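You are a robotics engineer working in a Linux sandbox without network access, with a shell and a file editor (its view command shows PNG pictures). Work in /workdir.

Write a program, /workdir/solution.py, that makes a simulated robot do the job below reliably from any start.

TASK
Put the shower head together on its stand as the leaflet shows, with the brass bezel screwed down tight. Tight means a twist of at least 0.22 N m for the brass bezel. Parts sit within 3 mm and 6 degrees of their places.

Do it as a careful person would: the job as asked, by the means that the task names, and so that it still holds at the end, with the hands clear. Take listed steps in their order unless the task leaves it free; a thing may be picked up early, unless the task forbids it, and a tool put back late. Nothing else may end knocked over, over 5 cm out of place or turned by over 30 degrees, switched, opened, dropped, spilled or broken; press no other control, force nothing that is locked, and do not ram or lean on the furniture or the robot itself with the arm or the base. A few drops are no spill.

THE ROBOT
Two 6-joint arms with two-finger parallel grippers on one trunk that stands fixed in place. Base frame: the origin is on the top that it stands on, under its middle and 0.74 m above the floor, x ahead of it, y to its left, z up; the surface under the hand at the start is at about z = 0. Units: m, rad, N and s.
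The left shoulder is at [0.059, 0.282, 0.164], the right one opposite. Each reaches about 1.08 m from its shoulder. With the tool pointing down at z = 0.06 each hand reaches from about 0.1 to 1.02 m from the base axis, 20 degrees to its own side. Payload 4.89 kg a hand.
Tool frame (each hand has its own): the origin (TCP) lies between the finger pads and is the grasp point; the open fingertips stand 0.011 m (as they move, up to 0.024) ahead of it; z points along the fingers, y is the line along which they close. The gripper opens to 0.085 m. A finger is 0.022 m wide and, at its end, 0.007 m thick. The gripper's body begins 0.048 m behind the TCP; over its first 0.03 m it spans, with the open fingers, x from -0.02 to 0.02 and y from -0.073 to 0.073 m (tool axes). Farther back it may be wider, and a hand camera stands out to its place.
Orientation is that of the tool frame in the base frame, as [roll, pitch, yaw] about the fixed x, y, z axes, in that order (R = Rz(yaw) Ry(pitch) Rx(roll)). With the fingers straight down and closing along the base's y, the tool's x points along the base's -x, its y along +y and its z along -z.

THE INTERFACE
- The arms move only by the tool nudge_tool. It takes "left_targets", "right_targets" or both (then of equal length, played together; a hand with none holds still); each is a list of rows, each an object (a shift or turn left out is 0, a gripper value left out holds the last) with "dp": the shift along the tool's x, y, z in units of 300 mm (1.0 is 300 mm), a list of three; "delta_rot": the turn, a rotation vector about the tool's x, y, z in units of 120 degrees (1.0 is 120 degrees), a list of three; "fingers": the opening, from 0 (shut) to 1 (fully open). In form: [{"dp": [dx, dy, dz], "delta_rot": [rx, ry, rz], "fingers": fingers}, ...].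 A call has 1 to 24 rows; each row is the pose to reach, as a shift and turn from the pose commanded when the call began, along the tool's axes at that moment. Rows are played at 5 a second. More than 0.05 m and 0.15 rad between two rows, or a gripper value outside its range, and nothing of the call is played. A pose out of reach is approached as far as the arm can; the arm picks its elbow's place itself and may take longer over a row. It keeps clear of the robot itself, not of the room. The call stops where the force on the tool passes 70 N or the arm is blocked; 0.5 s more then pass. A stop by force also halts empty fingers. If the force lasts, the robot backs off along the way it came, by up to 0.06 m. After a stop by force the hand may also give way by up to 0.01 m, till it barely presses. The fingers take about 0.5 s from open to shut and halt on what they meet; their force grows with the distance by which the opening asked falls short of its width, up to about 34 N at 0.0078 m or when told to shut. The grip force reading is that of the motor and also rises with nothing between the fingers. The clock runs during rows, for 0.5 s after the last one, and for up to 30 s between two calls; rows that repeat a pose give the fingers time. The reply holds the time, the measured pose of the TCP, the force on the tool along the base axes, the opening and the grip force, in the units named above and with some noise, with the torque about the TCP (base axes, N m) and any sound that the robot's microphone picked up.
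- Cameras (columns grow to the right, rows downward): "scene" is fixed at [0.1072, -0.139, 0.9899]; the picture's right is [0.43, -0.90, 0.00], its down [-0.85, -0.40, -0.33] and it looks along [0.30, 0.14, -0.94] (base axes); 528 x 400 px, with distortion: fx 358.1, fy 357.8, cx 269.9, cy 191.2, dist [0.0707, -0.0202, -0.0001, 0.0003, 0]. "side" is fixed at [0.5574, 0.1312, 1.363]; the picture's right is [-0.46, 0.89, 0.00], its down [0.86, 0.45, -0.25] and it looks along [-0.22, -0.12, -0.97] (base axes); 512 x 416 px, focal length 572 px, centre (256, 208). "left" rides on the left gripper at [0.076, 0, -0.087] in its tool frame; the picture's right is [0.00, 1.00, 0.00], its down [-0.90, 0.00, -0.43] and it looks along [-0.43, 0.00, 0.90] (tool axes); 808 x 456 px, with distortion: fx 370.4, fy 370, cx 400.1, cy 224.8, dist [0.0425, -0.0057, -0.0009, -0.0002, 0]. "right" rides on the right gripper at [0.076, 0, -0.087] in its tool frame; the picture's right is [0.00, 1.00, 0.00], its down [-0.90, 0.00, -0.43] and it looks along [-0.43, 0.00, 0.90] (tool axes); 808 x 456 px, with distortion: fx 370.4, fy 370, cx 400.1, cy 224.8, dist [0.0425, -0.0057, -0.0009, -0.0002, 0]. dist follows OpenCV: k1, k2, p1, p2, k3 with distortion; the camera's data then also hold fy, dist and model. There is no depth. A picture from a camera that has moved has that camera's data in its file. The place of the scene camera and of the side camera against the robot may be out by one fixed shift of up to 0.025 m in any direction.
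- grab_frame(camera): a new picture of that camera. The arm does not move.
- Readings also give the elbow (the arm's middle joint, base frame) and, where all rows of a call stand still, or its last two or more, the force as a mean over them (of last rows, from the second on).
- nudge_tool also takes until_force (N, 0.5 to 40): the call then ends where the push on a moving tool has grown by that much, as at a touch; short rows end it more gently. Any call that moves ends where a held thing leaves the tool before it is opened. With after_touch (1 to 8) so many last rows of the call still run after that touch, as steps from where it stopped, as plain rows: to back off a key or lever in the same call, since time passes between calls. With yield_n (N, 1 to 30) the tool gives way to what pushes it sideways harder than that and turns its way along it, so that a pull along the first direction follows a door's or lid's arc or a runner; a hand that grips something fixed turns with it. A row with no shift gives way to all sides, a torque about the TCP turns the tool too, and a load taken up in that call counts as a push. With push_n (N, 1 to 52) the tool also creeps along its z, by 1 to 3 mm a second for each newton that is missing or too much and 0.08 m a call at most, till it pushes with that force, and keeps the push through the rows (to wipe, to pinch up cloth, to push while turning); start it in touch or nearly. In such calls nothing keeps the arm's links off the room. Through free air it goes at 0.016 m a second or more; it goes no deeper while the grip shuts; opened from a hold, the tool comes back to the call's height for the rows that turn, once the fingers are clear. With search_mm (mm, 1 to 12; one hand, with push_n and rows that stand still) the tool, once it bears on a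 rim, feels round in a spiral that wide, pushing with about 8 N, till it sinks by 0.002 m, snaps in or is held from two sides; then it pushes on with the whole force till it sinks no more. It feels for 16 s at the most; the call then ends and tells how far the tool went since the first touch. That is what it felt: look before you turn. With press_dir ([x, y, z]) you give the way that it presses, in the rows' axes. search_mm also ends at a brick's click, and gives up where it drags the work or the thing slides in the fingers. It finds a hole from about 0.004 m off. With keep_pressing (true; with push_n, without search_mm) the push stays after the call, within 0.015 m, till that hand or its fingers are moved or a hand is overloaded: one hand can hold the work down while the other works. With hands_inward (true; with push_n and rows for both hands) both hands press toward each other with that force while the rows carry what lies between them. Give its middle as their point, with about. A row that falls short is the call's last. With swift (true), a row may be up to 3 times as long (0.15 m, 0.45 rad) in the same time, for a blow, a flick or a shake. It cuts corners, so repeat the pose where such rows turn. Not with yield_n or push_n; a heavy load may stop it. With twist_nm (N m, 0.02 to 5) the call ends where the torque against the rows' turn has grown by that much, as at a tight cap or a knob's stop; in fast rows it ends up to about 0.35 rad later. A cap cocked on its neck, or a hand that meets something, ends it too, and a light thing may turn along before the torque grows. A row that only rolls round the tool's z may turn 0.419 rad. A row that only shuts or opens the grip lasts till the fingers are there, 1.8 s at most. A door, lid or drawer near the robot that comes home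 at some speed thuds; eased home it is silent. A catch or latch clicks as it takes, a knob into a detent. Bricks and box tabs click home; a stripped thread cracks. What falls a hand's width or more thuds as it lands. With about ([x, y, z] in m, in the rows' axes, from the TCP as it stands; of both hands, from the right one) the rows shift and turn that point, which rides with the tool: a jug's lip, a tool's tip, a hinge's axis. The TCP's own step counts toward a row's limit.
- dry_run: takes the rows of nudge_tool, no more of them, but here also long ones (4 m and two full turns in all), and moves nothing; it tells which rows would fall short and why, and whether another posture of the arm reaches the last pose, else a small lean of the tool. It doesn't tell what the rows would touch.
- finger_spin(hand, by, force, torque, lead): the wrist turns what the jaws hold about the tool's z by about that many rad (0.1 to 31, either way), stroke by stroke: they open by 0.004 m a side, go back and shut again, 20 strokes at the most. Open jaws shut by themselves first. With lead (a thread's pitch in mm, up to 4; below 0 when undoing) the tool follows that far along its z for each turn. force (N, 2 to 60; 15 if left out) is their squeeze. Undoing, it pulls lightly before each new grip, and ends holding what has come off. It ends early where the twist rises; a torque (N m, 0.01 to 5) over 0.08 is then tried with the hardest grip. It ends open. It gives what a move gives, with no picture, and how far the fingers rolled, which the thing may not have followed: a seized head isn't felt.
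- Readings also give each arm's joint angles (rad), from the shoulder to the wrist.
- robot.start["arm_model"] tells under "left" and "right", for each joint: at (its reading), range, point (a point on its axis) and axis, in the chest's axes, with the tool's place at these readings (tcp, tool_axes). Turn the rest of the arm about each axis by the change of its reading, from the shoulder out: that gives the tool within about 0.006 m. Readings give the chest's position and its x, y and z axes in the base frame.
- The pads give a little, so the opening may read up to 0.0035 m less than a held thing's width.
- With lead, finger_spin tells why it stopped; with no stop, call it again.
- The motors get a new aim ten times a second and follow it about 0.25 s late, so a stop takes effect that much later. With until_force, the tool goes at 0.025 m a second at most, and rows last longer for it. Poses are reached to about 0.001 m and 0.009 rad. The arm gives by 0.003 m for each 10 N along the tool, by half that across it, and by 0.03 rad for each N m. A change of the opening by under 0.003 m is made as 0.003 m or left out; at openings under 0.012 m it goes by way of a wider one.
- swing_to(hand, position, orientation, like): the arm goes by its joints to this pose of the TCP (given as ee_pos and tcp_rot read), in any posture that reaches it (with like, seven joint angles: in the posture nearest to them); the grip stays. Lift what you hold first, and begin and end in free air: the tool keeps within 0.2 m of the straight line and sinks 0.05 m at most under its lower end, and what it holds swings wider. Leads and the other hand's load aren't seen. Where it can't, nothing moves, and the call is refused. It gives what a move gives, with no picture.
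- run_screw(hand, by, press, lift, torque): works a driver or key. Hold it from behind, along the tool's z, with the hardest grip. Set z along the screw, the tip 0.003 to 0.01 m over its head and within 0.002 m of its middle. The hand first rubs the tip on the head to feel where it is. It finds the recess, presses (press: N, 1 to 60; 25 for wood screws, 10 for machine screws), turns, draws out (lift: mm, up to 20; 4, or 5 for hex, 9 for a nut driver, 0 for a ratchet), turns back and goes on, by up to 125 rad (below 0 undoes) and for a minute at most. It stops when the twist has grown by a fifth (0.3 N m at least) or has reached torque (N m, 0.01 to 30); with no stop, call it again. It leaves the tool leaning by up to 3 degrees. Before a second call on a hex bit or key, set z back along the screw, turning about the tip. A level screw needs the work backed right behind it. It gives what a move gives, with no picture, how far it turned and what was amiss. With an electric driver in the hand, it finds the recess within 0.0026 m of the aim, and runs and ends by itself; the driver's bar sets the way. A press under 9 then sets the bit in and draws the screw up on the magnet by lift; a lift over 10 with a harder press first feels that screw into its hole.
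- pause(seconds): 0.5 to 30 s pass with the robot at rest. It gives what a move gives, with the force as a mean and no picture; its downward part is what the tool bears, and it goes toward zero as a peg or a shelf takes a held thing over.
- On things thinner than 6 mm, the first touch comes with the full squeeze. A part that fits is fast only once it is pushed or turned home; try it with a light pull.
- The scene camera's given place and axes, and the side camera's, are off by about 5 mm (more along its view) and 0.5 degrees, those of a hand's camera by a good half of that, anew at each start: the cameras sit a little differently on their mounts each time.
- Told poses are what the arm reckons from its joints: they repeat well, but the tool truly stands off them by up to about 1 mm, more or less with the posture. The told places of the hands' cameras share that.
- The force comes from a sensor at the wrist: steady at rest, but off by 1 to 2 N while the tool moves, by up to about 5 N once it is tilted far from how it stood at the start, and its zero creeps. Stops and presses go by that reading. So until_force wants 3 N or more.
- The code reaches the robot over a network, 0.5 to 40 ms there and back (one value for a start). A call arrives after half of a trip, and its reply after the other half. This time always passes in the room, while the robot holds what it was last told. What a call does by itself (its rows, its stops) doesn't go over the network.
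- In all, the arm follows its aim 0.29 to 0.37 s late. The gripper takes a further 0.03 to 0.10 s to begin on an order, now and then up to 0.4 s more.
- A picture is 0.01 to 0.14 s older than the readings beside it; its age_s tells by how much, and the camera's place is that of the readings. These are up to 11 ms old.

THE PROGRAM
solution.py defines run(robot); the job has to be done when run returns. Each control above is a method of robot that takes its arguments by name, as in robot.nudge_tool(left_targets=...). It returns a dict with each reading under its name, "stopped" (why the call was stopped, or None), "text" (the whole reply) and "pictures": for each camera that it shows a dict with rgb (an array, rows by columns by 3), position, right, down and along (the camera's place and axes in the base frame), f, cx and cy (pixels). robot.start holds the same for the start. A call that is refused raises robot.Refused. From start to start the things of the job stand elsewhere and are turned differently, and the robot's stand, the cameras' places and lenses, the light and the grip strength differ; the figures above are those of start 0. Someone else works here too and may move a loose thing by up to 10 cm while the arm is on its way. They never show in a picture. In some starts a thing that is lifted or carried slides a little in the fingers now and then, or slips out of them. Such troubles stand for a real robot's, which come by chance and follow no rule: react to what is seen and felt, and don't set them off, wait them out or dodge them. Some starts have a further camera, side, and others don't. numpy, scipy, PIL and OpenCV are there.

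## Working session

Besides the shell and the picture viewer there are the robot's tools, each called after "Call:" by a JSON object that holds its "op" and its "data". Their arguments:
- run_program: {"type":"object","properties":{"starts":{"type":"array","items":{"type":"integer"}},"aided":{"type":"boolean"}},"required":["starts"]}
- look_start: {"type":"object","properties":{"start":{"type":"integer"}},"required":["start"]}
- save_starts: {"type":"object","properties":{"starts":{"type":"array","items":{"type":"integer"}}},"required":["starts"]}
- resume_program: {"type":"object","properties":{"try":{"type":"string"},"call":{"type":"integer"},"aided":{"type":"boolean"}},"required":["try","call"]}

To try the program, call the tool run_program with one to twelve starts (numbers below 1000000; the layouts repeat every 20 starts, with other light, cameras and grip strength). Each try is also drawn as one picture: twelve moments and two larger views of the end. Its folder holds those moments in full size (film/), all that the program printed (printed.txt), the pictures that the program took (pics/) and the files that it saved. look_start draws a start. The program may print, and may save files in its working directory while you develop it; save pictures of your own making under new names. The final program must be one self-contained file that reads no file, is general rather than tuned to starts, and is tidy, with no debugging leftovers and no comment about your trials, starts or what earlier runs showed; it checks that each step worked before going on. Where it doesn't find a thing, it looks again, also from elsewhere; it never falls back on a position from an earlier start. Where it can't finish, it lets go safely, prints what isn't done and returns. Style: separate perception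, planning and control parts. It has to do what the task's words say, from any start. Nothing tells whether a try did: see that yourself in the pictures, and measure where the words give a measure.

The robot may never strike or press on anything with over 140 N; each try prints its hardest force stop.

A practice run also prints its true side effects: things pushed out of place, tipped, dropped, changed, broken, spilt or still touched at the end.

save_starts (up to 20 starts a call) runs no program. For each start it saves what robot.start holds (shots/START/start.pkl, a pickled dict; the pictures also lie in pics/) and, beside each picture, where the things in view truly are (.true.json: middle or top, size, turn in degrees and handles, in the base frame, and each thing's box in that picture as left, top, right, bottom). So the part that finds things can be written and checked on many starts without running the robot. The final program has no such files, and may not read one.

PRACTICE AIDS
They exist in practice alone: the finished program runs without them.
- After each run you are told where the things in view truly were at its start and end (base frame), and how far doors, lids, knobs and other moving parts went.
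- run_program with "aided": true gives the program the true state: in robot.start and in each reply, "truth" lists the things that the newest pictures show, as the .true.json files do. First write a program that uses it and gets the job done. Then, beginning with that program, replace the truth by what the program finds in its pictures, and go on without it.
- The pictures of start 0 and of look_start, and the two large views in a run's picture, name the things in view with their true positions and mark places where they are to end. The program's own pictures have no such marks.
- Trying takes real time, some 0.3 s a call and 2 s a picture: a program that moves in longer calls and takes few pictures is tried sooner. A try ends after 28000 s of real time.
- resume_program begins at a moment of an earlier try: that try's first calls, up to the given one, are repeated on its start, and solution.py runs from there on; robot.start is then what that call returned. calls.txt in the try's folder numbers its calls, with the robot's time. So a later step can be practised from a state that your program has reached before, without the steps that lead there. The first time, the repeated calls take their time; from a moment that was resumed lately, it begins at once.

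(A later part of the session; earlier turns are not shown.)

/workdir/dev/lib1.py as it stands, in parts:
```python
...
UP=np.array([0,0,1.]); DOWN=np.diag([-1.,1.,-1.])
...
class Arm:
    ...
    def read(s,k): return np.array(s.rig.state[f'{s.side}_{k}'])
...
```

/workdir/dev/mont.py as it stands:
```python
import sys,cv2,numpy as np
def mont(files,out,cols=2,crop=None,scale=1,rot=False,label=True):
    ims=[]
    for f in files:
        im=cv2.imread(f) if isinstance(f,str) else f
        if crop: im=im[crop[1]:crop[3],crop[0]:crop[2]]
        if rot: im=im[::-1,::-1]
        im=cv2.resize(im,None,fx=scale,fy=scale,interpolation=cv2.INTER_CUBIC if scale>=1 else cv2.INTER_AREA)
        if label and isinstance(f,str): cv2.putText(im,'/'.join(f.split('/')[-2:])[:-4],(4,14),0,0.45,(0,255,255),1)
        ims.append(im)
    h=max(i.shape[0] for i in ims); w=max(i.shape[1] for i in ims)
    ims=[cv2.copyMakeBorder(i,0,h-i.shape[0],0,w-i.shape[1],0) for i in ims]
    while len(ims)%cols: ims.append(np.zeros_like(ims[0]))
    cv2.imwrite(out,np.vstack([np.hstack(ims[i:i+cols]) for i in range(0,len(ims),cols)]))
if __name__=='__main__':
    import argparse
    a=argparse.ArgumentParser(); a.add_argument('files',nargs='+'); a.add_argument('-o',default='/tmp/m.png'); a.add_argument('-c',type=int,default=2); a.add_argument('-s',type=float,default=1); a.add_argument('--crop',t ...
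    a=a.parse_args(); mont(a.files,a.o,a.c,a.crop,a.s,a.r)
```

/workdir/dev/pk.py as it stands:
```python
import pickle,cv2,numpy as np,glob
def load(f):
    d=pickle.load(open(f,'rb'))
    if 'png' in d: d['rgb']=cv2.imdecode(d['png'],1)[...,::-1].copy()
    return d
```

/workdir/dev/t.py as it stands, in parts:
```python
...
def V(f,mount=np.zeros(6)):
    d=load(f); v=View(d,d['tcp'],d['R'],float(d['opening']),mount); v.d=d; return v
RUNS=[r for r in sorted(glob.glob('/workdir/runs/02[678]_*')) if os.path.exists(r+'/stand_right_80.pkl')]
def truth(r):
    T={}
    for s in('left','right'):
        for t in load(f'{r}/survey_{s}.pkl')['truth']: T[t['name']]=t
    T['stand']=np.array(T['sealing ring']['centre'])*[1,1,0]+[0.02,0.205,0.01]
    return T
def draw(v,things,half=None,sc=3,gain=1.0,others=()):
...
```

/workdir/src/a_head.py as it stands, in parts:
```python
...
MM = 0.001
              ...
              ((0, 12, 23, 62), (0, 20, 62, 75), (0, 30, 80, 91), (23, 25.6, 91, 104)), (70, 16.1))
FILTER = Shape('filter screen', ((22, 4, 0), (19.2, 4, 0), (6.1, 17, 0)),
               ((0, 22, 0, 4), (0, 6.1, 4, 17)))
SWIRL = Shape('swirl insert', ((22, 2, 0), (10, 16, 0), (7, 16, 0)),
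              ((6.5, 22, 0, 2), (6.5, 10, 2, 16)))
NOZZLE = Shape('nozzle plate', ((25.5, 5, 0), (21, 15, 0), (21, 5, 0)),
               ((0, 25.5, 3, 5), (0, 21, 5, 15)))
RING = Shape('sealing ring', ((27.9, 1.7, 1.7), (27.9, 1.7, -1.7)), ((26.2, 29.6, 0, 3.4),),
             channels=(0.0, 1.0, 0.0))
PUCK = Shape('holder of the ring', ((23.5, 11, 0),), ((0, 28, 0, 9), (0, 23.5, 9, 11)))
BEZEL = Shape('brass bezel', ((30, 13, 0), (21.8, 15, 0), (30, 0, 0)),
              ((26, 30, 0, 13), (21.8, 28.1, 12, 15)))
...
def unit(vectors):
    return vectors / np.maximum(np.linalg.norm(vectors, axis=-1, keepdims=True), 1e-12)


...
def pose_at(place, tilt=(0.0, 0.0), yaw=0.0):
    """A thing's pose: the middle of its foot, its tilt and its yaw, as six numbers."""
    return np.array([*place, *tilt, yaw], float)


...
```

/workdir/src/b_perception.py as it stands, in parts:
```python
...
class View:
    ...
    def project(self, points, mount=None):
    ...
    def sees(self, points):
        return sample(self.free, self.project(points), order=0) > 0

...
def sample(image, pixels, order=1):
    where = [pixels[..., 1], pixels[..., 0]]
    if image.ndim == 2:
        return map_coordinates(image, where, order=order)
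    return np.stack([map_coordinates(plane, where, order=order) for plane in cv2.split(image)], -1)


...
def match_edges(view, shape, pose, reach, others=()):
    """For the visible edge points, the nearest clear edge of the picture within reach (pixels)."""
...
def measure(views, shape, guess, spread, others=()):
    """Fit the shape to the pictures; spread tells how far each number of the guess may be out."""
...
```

View /tmp/m.png

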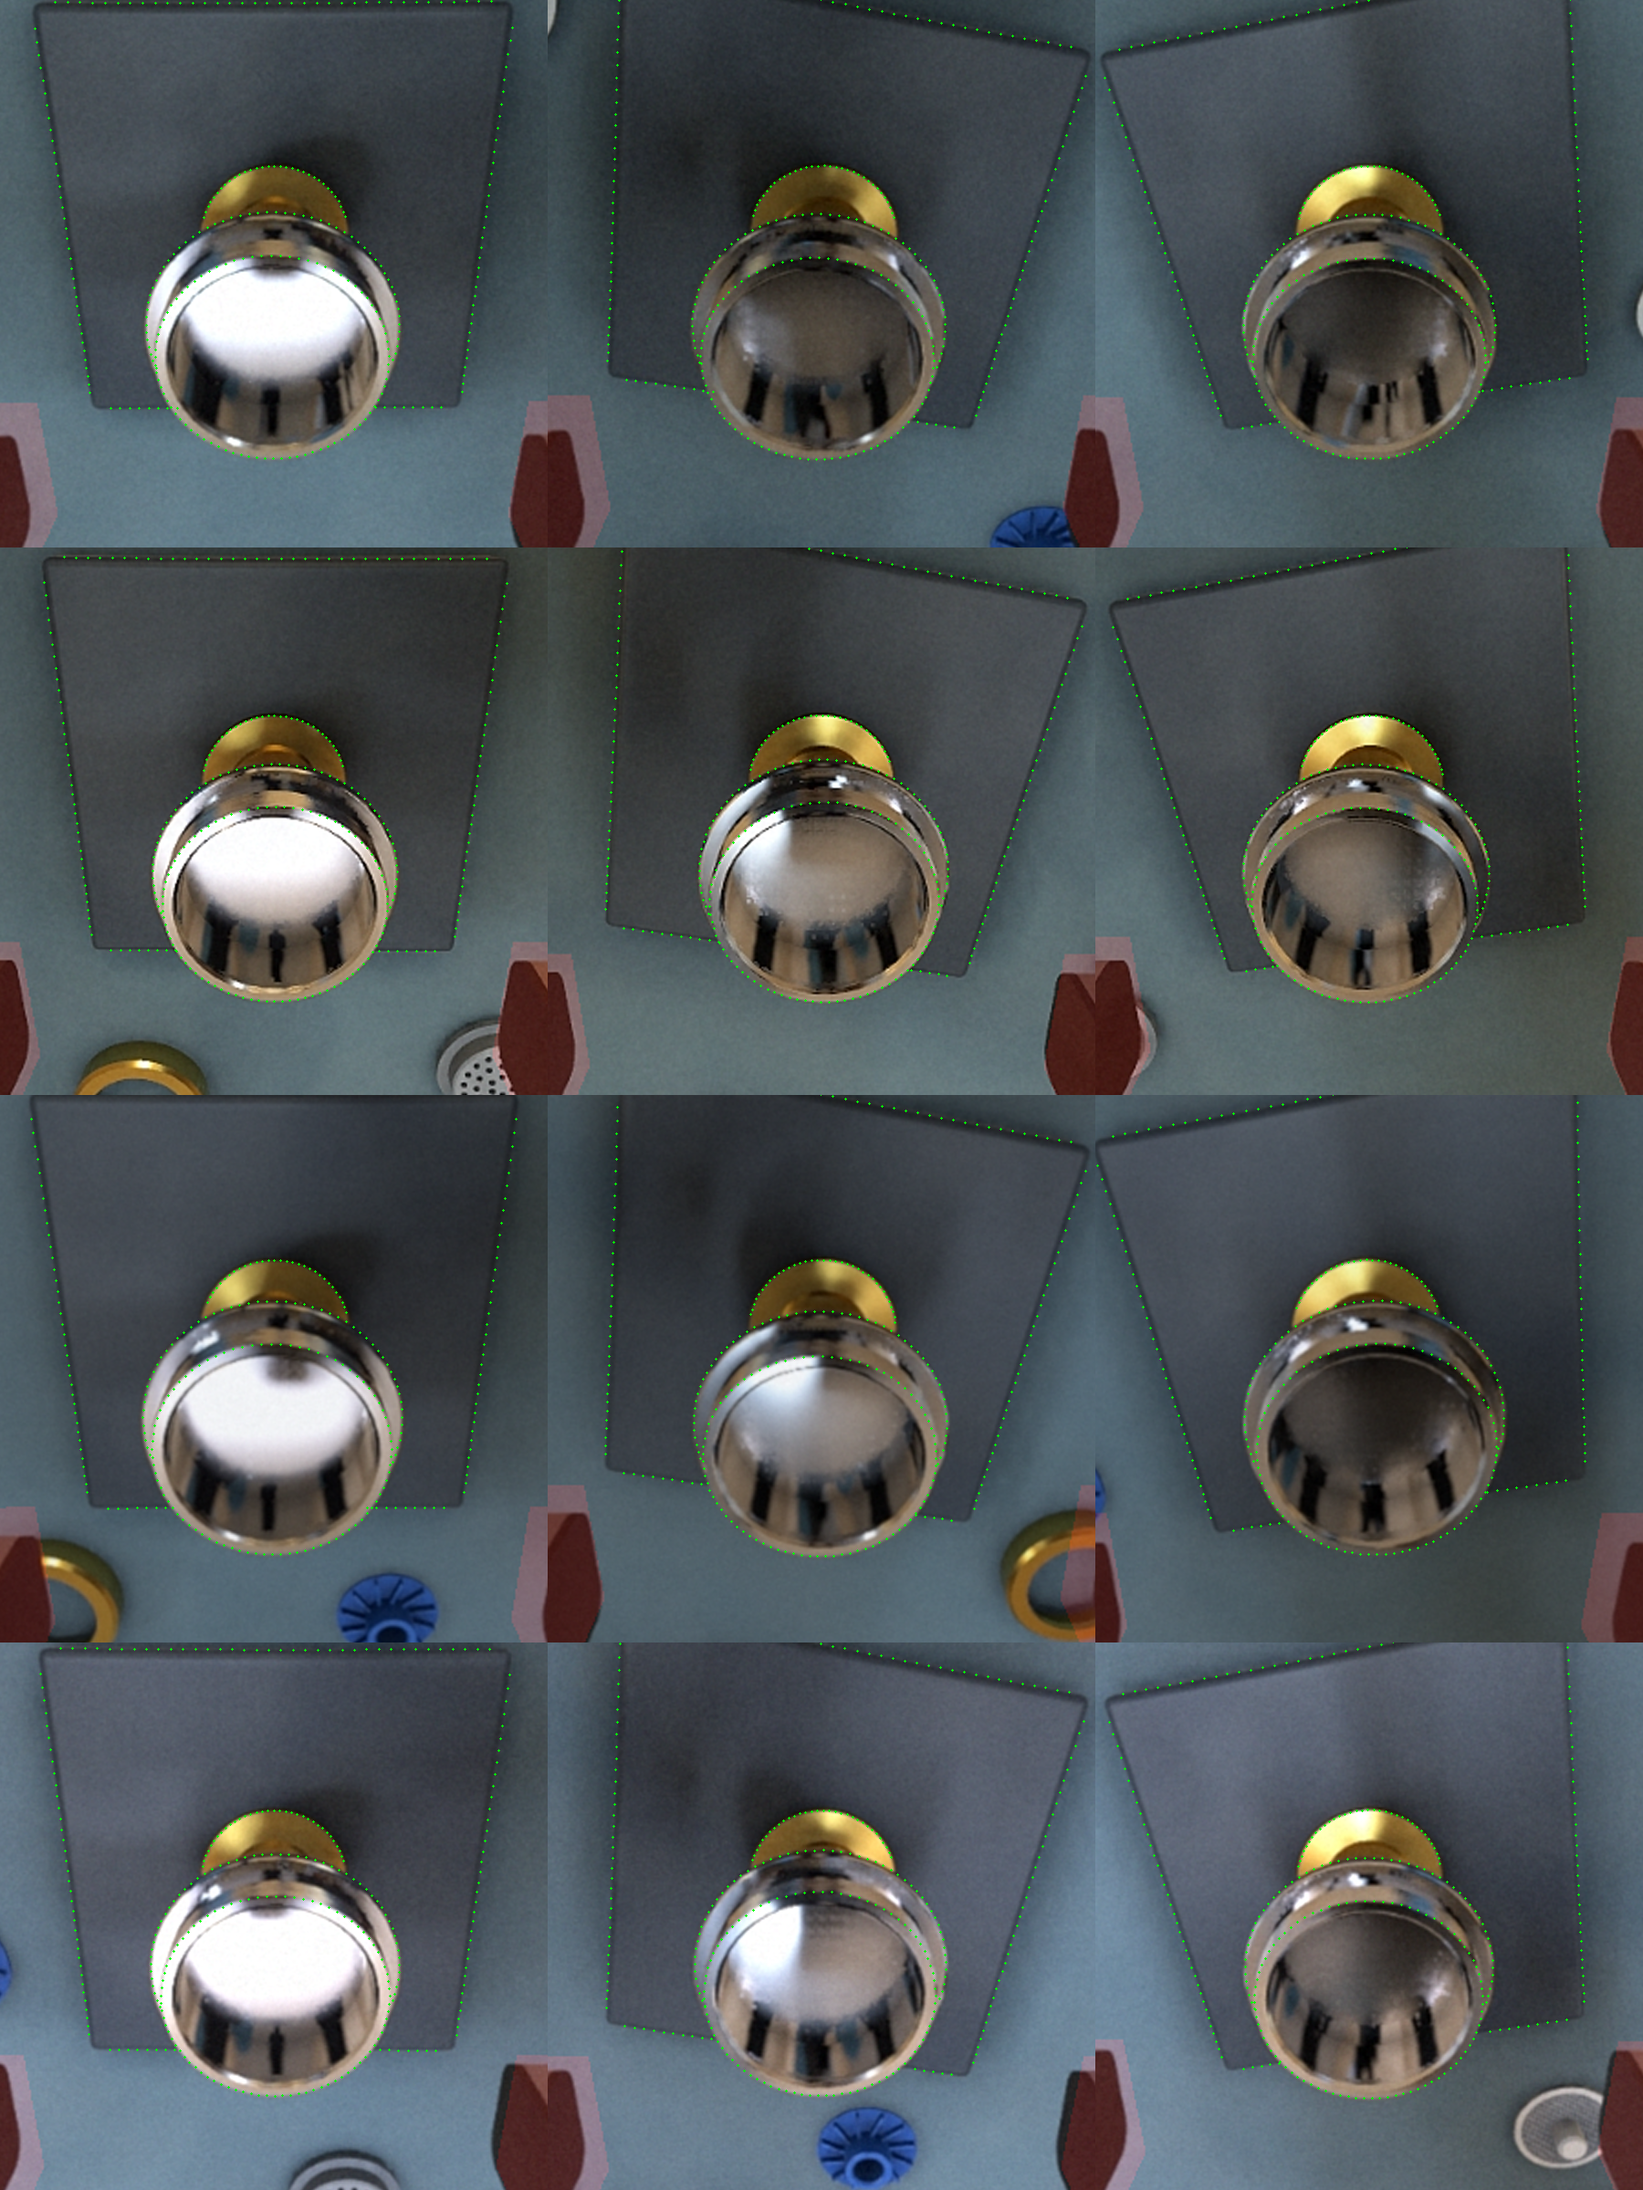

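```bash
cd /workdir/dev; cat > t2.py <<'E'
from t import *
import pickle
cal=pickle.load(open('/tmp/cal.pkl','rb')); ims=[]
for key,sh,z in(('fil',FILTER,.01),('swi',SWIRL,.01),('noz',NOZZLE,.01),('bra',BEZEL,.01),('sea',RING,.019)):
    E=[];k=0
    for r in RUNS:
        f=f'{r}/{key}_near.pkl'
        if not os.path.exists(f): continue
        d=load(f); v=V(f,cal[r,d['side']][1]); t=[t for t in d['truth'] if t['name']==sh.name]
        if not t: continue
        c=np.array([*t[0]['centre'][:2],z]); s=measure([v],sh,pose_at(c+[.002,-.002,0]),[.003,.003,.001,.03,.03,0])
        E.append([*(s.pose[:3]-c)*1e3,*np.degrees(s.pose[3:5]),s.quality,t[0]['tilt'],np.degrees(np.arctan2(d['R'][1,1],-d['R'][0,1]))-90])
        if k<4: ims.append(draw(v,[(sh,s.pose)],72,3,1.3)); k+=1
    print(key); print(np.array(E))
mont(ims,'/tmp/m.png',4)
E
python3 t2.py
```

```text
fil
[[  -0.5    -1.04   -1.79   -1.81   -0.42    0.91    0.     89.87]
 [  -1.08   -1.08   -2.13   -9.89   -1.18    0.81   19.     44.78]
 [   0.89   -0.01   -0.55   -1.56   -1.21    0.92    0.     44.9 ]
 [   0.38   -0.24   -1.5     1.32   -1.45    0.95    0.    -44.72]
 [   0.88    0.25   -1.11   -0.11   -1.87    0.95    0.      0.09]
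 [   0.25    0.52   -0.72   -0.27   -1.96    0.92    0.      0.09]
 [  -0.84   -0.09   -0.44    0.02   -1.98    0.93    0.      0.32]
 [   0.65    0.68   -1.41   -1.25   -1.54    0.98    0.     44.73]
 [   1.35    0.24   -0.84    0.01   -1.89    0.92    0.     -0.09]
 [  -0.08   -0.26   -1.1     1.22   -1.32    0.95    0.    -44.9 ]
 [  -0.79   -0.45   -1.15   -1.86   -0.11    0.94    0.   -269.9 ]
 [   0.88   -0.2    -1.48   -1.84   -0.38    0.95    0.     89.99]
 [   0.04   -0.12   -1.28    0.     -1.7     0.9     0.      0.09]
 [   1.01   -1.08   -1.41   -0.29   -1.67    0.96    0.      0.09]
 [   0.81    0.37   -1.11    0.1    -1.72    0.95    0.     -0.43]
 [   1.      0.13   -0.97   -1.38   -1.47    0.91    0.     45.01]
 [   0.92   -0.64   -1.57    1.16   -1.35    0.98    0.    -45.13]
 [   0.58    0.77   -1.07   -1.1    -1.27    0.84    0.     44.78]
 [   1.38   -0.4    -1.15   -1.67   -0.14    0.89    0.   -269.9 ]
 [  -0.24    0.39   -1.16   -0.27   -1.88    0.91    0.     -0.03]
 [   0.45   -0.75   -1.43   -1.65   -0.42    0.94    0.     89.82]]
swi
[[   1.2     0.09   -0.85   -0.5    -0.46    0.88    0.     44.61]
 [   1.23   -0.58   -0.74   -0.18   -0.58    0.87    0.     -0.38]
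 [   0.23   -0.13   -0.59   -0.24    0.76    0.78    0.   -269.78]
 [   0.87    0.91   -0.64   -0.4    -0.61    0.8     0.     -0.32]
 [   0.13    0.37   -0.73    0.03   -0.5     0.82    0.     44.9 ]
 [   0.12   -1.16   -0.17    0.06    0.13    0.83    0.    -44.78]
 [   1.07   -0.25   -0.4    -0.37   -0.21    0.94    0.   -269.9 ]
 [   0.2     1.23   -0.99    0.49    0.68    0.89    0.    -89.87]
 [   1.06   -0.44   -0.87   -0.4     0.36    0.82    0.     89.87]
 [  -0.48    0.91   -0.84    0.09   -0.5     0.78    0.      0.03]
 [  -0.91   -0.27   -0.56   -0.21   -0.41    0.8     0.     44.5 ]
 [  -0.72   -0.21   -0.43   -0.16   -0.43    0.89    0.     -0.32]
 [  -1.33   -0.12   -0.74   -0.6     0.14    0.83    0.     89.82]
 [   0.59   -0.73   -0.87    0.27   -0.47    0.93    0.    -44.9 ]
 [  -0.05    0.03   -0.81   -0.24    0.04    0.82    0.     89.99]
 [   0.92    0.29   -0.52   -0.37   -0.3     0.84    0.     -0.21]
 [   0.84   -1.37   -1.42   -0.44   -0.45    0.91    0.     44.9 ]
 [  -0.49   -0.96   -0.12   -0.52   -0.54    0.91    0.      0.38]
 [  -0.74   -0.41   -0.89    0.19    0.9     0.71    0.    -90.1 ]
 [   1.76    0.1    -0.71   -0.3    -0.13    0.9     0.     45.01]
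 [   3.03  -13.12   -1.47   -0.22   -0.71    0.81    0.     -0.09]]
noz
[[  -0.25    0.44   -0.99    2.37    0.76    0.74    0.    -45.13]
 [  -0.66    1.68   -0.23    1.68    0.84    0.71    0.    -45.01]
 [   0.3     0.54   -0.59    2.34    0.19    0.8     0.    -45.07]
 [   0.23   -1.19   -0.55   -1.85   -1.61    0.7     0.     -0.44]
 [   1.06    0.35   -1.84    0.61   -1.23    0.81    0.     -0.21]
 [   0.55    0.07    0.87   -0.35   -1.94    0.82    0.     -0.32]
 [  -0.27   -0.51   -0.93   -1.81   -1.55    0.78    0.     -0.21]
 [   0.13    0.55   -1.78    2.51    0.66    0.86    0.    -45.01]
 [  -0.9    -0.49   -1.03   -2.37    0.13    0.83    0.     45.01]
 [  -0.79   -1.29   -0.86   -2.06    0.38    0.66    0.     44.9 ]
 [  -0.57    0.9    -1.22    0.72    2.56    0.83    0.    -89.7 ]
 [  -1.5    -1.34   -1.4    -1.33    2.54    0.79    0.   -269.78]
 [   0.29    0.96   -1.61    2.     -1.38    0.74    0.     -0.21]
 [   0.07    1.66   -1.06    0.61   -1.24    0.72    0.    -90.22]
 [   0.41   -1.1    -2.03   -2.96    0.08    0.73    0.     44.9 ]
 [   0.39    0.5    -0.38   -0.73    0.15    0.64    0.     44.9 ]
 [  -0.44    0.13   -0.59   -1.2     2.53    0.66    0.   -269.9 ]
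 [   0.74    0.52   -1.37   -2.13   -1.07    0.62    0.     -0.09]
 [   1.35    0.03   -0.94   -0.48   -0.62    0.79    0.     -0.09]
 [  -0.9    -0.76   -2.1    -2.27    0.85    0.66    0.     44.78]
 [   0.53   -1.09   -1.85   -2.26    0.34    0.74    0.     44.95]]
bra
[[  1.75   0.32  -1.88  -0.28  -0.54   0.96   0.    -0.09]
 [  1.96  -0.58  -1.91   0.05  -0.74   0.93   0.    -0.38]
 [ -0.11   0.51  -1.5    0.37  -0.37   0.95   0.   -90.1 ]
 [  1.61   0.88  -1.96  -0.22  -0.58   0.95   0.     0.03]
 [ -0.13   0.95  -0.91  -0.12  -0.19   0.96   0.   -44.9 ]
 [  0.74  -2.24  -1.8   -0.23  -0.67   0.96   0.    44.67]
 [  1.85   0.11  -1.84  -0.37  -0.53   0.97   0.     0.02]
 [  0.95   0.49  -1.51  -0.53  -0.5    0.97   0.    -0.32]
 [ -0.47   0.57  -1.2    0.49  -0.25   0.97   0.   -44.9 ]
 [  0.02   0.36  -1.74  -0.3   -0.59   0.89   0.    44.72]
 [  0.53   1.57  -2.02   0.31  -0.34   0.97   0.   -45.18]
 [ -0.42  -0.27  -1.5   -0.4   -0.27   0.96   0.    -0.32]
 [  2.59  -0.06  -2.04  -0.31  -0.51   0.92   0.    -0.32]
 [  0.25   0.8   -1.79   0.05  -0.74   0.97   0.    45.13]
 [  0.91  -1.61  -1.36  -0.12  -0.52   0.94   0.    45.3 ]
 [  0.47  -0.96  -2.01   0.06  -0.58   0.96   0.    -0.21]
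 [  0.67   1.32  -2.03   0.37  -0.63   0.93   0.   -45.01]
 [ -0.08  -0.84  -0.78  -0.09  -0.7    0.97   0.     0.43]
 [ -0.1   -0.89  -1.66   0.08  -0.88   0.9    0.    45.01]
 [  2.28   0.05  -1.49  -0.03  -0.53   0.95   0.    -0.09]
 [ -0.32   0.24  -1.14  -0.16  -0.38   0.94   0.    45.01]]
sea
[[  0.63   0.06   1.73   0.64  -0.57   0.99   0.   -45.18]
 [  0.61  -1.29   1.47   0.43  -0.21   0.99   0.   -45.01]
 [ -0.92  -0.12   1.65   0.03  -0.25   0.99   0.     0.09]
 [  0.05   1.12   1.68   0.12  -0.34   0.99   0.     0.02]
 [ -0.85   0.78   1.75  -0.09  -0.31   0.99   0.    -0.21]
 [ -0.32  -1.17   1.74  -0.38  -0.43   0.99   0.    45.13]
 [  0.37   0.48   1.66  -0.49   0.02   1.     0.    45.01]
 [ -0.17   0.64   1.66  -0.06  -0.08   0.99   0.    -0.21]
 [ -1.3    0.19   1.71  -0.32  -0.8    0.99   0.    45.3 ]
 [ -1.34   1.13   1.54   0.02  -0.35   0.98   0.     0.09]
 [ -1.32  -0.6    1.83   0.72  -0.33   0.99   0.   -44.78]
 [  1.19  -0.03   1.25   0.59  -0.35   0.98   0.   -44.9 ]
 [ -1.05   1.29   1.82   0.09  -0.38   0.99   0.    -0.03]
 [ -0.19  -1.14   1.63  -0.    -0.56   0.99   0.     0.03]
 [ -0.73  -1.14   1.73   0.64   0.13   0.99   0.   -44.78]
 [ -0.54   0.84   1.72  -0.54  -0.38   0.99   0.    44.78]
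 [ -1.37  -1.3    2.68   0.42  -0.23   1.     0.   -44.9 ]
 [ -1.22  -1.09   1.68   0.45  -0.43   0.98   0.   -45.3 ]
 [  0.61   0.4    1.79   0.23  -0.33   0.99   0.    -0.09]]
```

View /tmp/m.png

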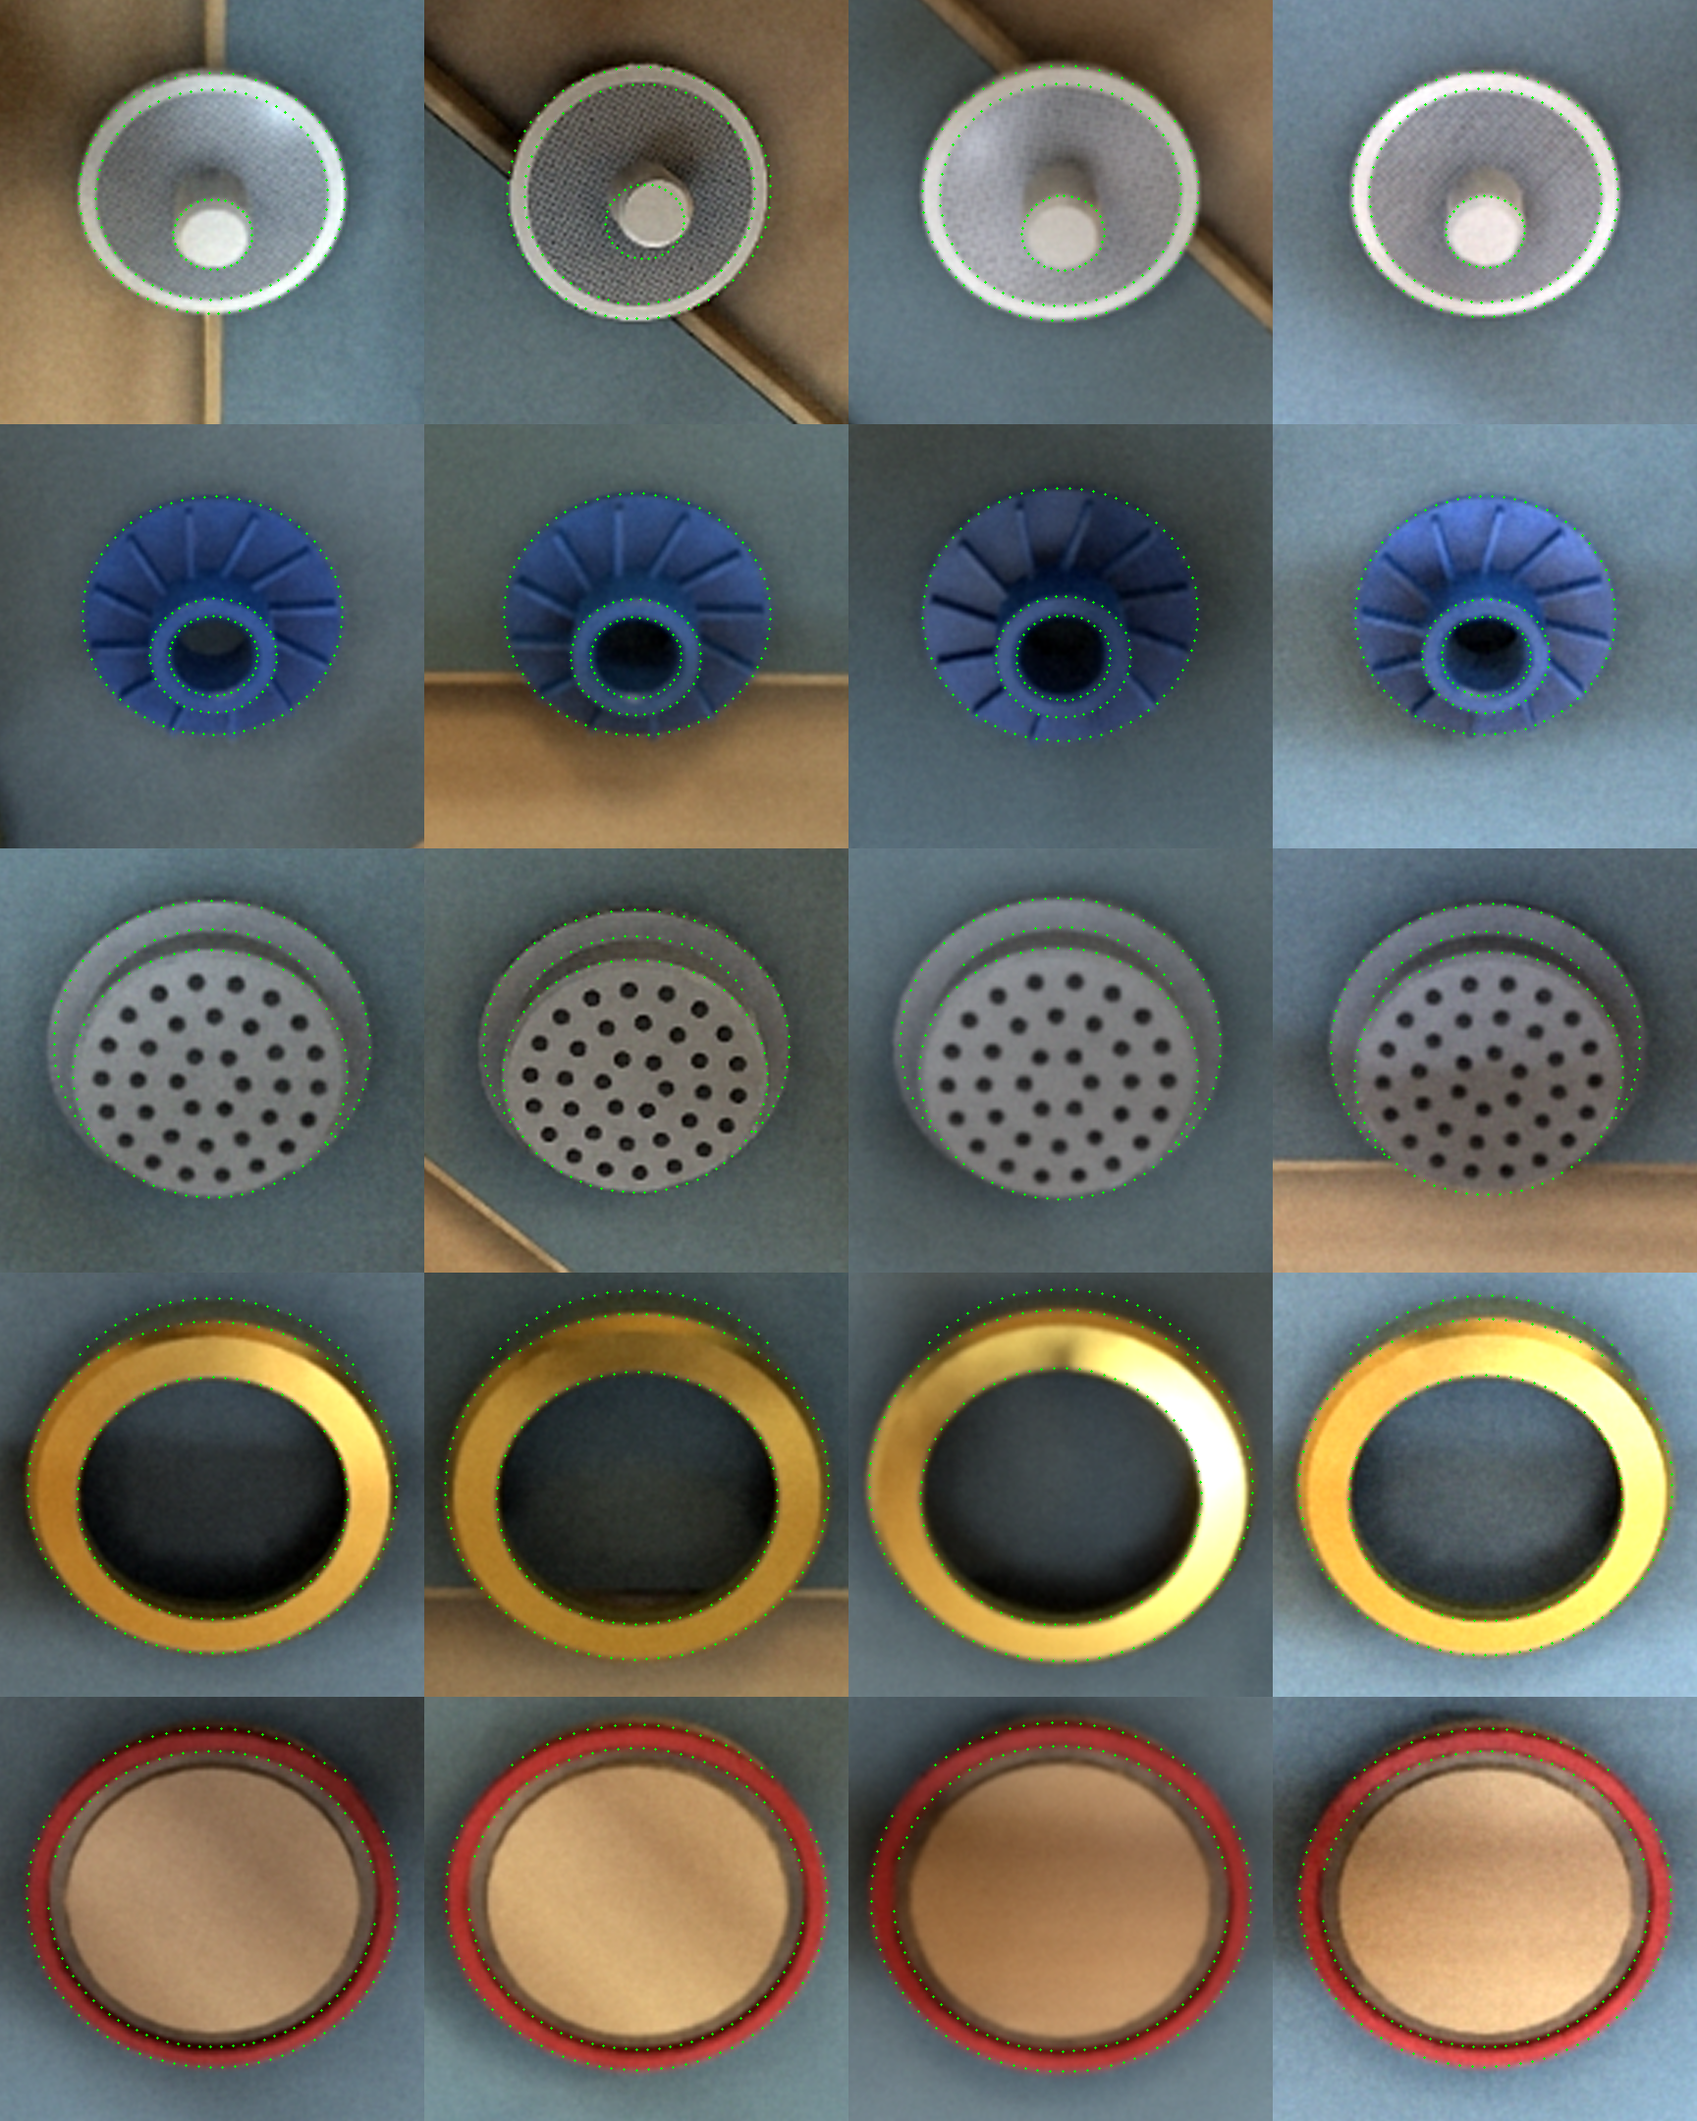

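```bash
cd /workdir/dev; cat > t3.py <<'E'
from t import *
import pickle
from dataclasses import replace
cal=pickle.load(open('/tmp/cal.pkl','rb')); ims=[]
NOZ=replace(NOZZLE,circles=((25.5,7,0),(21,15,0),(21,7,0)),solids=((0,25.5,3,7),(0,21,7,15)))
BEZ=replace(BEZEL,circles=BEZEL.circles+((28.1,15,0),))
for key,sh,z in(('fil',FILTER,.01),('swi',SWIRL,.01),('noz',NOZ,.01),('bra',BEZ,.01),('sea',RING,.019),('sea',PUCK,.01)):
    data=[]
    for r in RUNS:
        f=f'{r}/{key}_near.pkl'
        if not os.path.exists(f): continue
        d=load(f); v=V(f,cal[r,d['side']][1]); t=[t for t in d['truth'] if t['name'][:3]==key]
        if not t or t[0]['tilt']>1 or '131' in r: continue
        off=(cal[r,d['side']][0][:3]-truth(r)['stand'])
        c=np.array([*t[0]['centre'][:2],z])+off; s=measure([v],sh,pose_at(c),[.002,.002,0,0,0,0]); v.rgb=None
        data.append([v,c,s.pose])
    C=np.array(sh.circles,float)
    for it in range(3):
        M=[]
        for v,c,pose in data:
            for k in range(len(C)):
                p,u,n=match_edges(v,replace(sh,circles=(tuple(C[k]),)),pose,2.0); M.append((v,k,p,u,n,len(M)//len(C)))
        def res(x):
            D=x[:2*len(C)].reshape(-1,2); S=x[2*len(C):].reshape(-1,2); out=[]
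            for v,k,p,u,n,i in M:
                q=p+MM*(D[k,0]*unit(p*[1,1,0])+D[k,1]*UP)+data[i][2][:3]+MM*np.r_[S[i],0]
                out.append(((v.project(q)-u)*n).sum(1))
            pr=[(d[2][:2]+MM*s-d[1][:2])/0.0005 for d,s in zip(data,S)]
            g=np.concatenate(out)/0.5
            return np.r_[np.sign(g)*np.sqrt(np.log1p(g*g)),np.ravel(pr)]
        x=least_squares(res,np.zeros(2*len(C)+2*len(data)),max_nfev=8).x
        C[:,:2]+=x[:2*len(C)].reshape(-1,2)
        for d,s in zip(data,x[2*len(C):].reshape(-1,2)): d[2][:2]+=MM*s
    print(sh.name,C.round(2).tolist(),'xy rms',np.std([(d[2][:2]-d[1][:2])*1e3 for d in data],0))
E
time python3 t3.py
```

```text
filter screen [[22.02, 3.78, 0.0], [19.18, 4.08, 0.0], [6.26, 15.75, 0.0]] xy rms [0.21 0.15]
swirl insert [[21.99, 1.7, 0.0], [9.95, 15.42, 0.0], [6.54, 14.69, 0.0]] xy rms [0.23 0.2 ]
nozzle plate [[25.78, 6.1, 0.0], [21.02, 14.1, 0.0], [21.18, 6.63, 0.0]] xy rms [0.16 0.19]
brass bezel [[29.8, 12.02, 0.0], [21.69, 14.86, 0.0], [18.79, -56.06, 0.0], [28.22, 15.08, 0.0]] xy rms [0.18 0.22]
sealing ring [[28.17, 2.25, 1.7], [28.16, 2.25, -1.7]] xy rms [0.17 0.24]
holder of the ring [[23.5, 11.03, 0.0]] xy rms [0.18 0.25]
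real	1m3.455s
user	1m11.273s
sys	0m1.864s
```

```bash
cd /workdir; python3 - <<'E'
import re
p='src/a_head.py'; s=open(p).read()
s=s.replace("((22, 4, 0), (19.2, 4, 0), (6.1, 17, 0))","((22, 3.8, 0), (19.2, 4, 0), (6.2, 15.8, 0))")
s=s.replace("((22, 2, 0), (10, 16, 0), (7, 16, 0))","((22, 1.7, 0), (10, 15.4, 0), (6.6, 14.8, 0))")
s=s.replace("((25.5, 5, 0), (21, 15, 0), (21, 5, 0)),\n               ((0, 25.5, 3, 5), (0, 21, 5, 15))","((25.8, 6.1, 0), (21, 14.1, 0), (21.2, 6.6, 0)),\n               ((0, 25.5, 3, 6.5), (0, 21, 6.5, 15))")
s=s.replace("((27.9, 1.7, 1.7), (27.9, 1.7, -1.7)), ((26.2, 29.6, 0, 3.4),)","((28.15, 2.2, 1.7), (28.15, 2.2, -1.7)), ((26.3, 29.7, 0, 3.8),)")
s=s.replace("((30, 13, 0), (21.8, 15, 0), (30, 0, 0))","((29.8, 12, 0), (28.2, 15, 0), (21.7, 14.9, 0))")
open(p,'w').write(s)
E
cd dev; cat > t4.py <<'E'
from t import *
import pickle
cal=pickle.load(open('/tmp/cal.pkl','rb'))
a=np.linspace(0,2*np.pi,40,endpoint=False); O=np.stack([np.cos(a),np.sin(a),0*a],1)
S={}
ims={}
for r in RUNS:
  T=truth(r)
  for f in ['survey_left','survey_right','high_left','fil_far','noz_far']:
    if not os.path.exists(f'{r}/{f}.pkl'): continue
    d=load(f'{r}/{f}.pkl'); v=V(f'{r}/{f}.pkl',cal[r,d['side']][1])
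    lg=np.log(cv2.GaussianBlur(v.rgb,(0,0),0.6)+0.02)
    def col(c,rad,h):
        P=c+MM*(rad*O+h*UP); ok=v.sees(P)
        return np.median(sample(lg,v.project(P))[ok],0) if ok.mean()>0.9 else None
    def feat(x): return np.array([x[1],x[0]-x[1],x[2]-x[1]])
    m=col(T['stand'],125,0)
    if m is None: m=col(T['stand'],105,0)
    if m is None: continue
    S.setdefault('mat',[]).append(feat(m))
    for nm,c,rad,h in(('plate',T['stand'],55,17),('wood',T['stand']+[0.2,0,0],8,0)):
        x=col(c,rad,h)
        if x is not None: S.setdefault(nm,[]).append(feat(x-m))
    for t in d['truth']:
        for sh,bands in((FILTER,((20.6,4),(13,4),(3,17))),(SWIRL,((16,3),)),(NOZZLE,((23.5,6),(15,15))),(BEZEL,((25,15),(8,0))),(RING,((28,12),(12,11)))):
            if t['name']!=sh.name: continue
            c=np.array([*t['centre'][:2],0.01])
            for b in bands:
                x=col(c,*b)
                if x is not None: S.setdefault((sh.name,b),[]).append(feat(x-m))
            if f.startswith('survey') and v.sees(c[None])[0]:
                u=v.project(c+0.008*UP); ims.setdefault(sh.name,[]).append(cv2.resize(cv2.getRectSubPix((v.rgb[...,::-1]*255).astype(np.uint8),(54,54),tuple(u)),None,fx=2,fy=2))
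for k,x in S.items(): print(k,len(x),*np.percentile(x,[0,5,50,95,100],axis=0).T)
mont(sum([ims[k][:42] for k in(FILTER.name,NOZZLE.name,BEZEL.name)],[]),'/tmp/m.png',14)
E
python3 t4.py
```

```text
mat 66 [-1.2  -1.09 -0.83 -0.57 -0.48] [-0.25 -0.23 -0.18 -0.14 -0.08] [-0.01  0.03  0.07  0.12  0.14]
plate 66 [-0.36 -0.35 -0.27 -0.05 -0.02] [0.07 0.07 0.09 0.11 0.12] [-0.    0.    0.03  0.05  0.06]
wood 58 [-0.08  0.02  0.12  0.36  0.39] [0.29 0.32 0.34 0.37 0.37] [-0.39 -0.37 -0.35 -0.3  -0.21]
('swirl insert', (16, 3)) 62 [-0.68 -0.6  -0.4  -0.16 -0.12] [-0.47 -0.4  -0.29 -0.08 -0.06] [0.33 0.34 0.49 0.54 0.57]
('nozzle plate', (23.5, 6)) 64 [-0.15 -0.13 -0.01  0.2   0.27] [0.01 0.08 0.11 0.15 0.18] [-0.14 -0.04 -0.    0.02  0.02]
('nozzle plate', (15, 15)) 64 [0.05 0.06 0.14 0.34 0.41] [0.11 0.12 0.14 0.17 0.19] [-0.07 -0.05 -0.02 -0.   -0.  ]
('sealing ring', (28, 12)) 54 [-0.89 -0.72 -0.49 -0.29 -0.23] [0.48 0.57 0.73 1.1  1.15] [-0.28 -0.23 -0.15 -0.09 -0.08]
('sealing ring', (12, 11)) 55 [0.12 0.21 0.31 0.41 0.44] [0.32 0.33 0.36 0.38 0.4 ] [-0.45 -0.44 -0.41 -0.28 -0.25]
('brass bezel', (25, 15)) 58 [-0.22 -0.19  0.16  0.71  0.82] [0.16 0.18 0.42 0.5  0.53] [-1.01 -0.93 -0.74 -0.22 -0.08]
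('brass bezel', (8, 0)) 61 [-0.45 -0.33 -0.25 -0.05 -0.01] [-0.04 -0.03  0.01  0.1   0.49] [-0.66 -0.08  0.02  0.04  0.06]
('filter screen', (20.6, 4)) 56 [0.04 0.11 0.42 0.58 0.68] [0.13 0.13 0.16 0.2  0.33] [-0.28 -0.1  -0.06 -0.02 -0.01]
('filter screen', (13, 4)) 57 [-0.23 -0.04  0.13  0.58  0.75] [0.11 0.11 0.14 0.17 0.18] [-0.09 -0.07 -0.02  0.01  0.02]
('filter screen', (3, 17)) 58 [0.27 0.36 0.57 0.69 0.75] [0.1  0.16 0.18 0.2  0.21] [-0.13 -0.13 -0.08 -0.05 -0.03]
```

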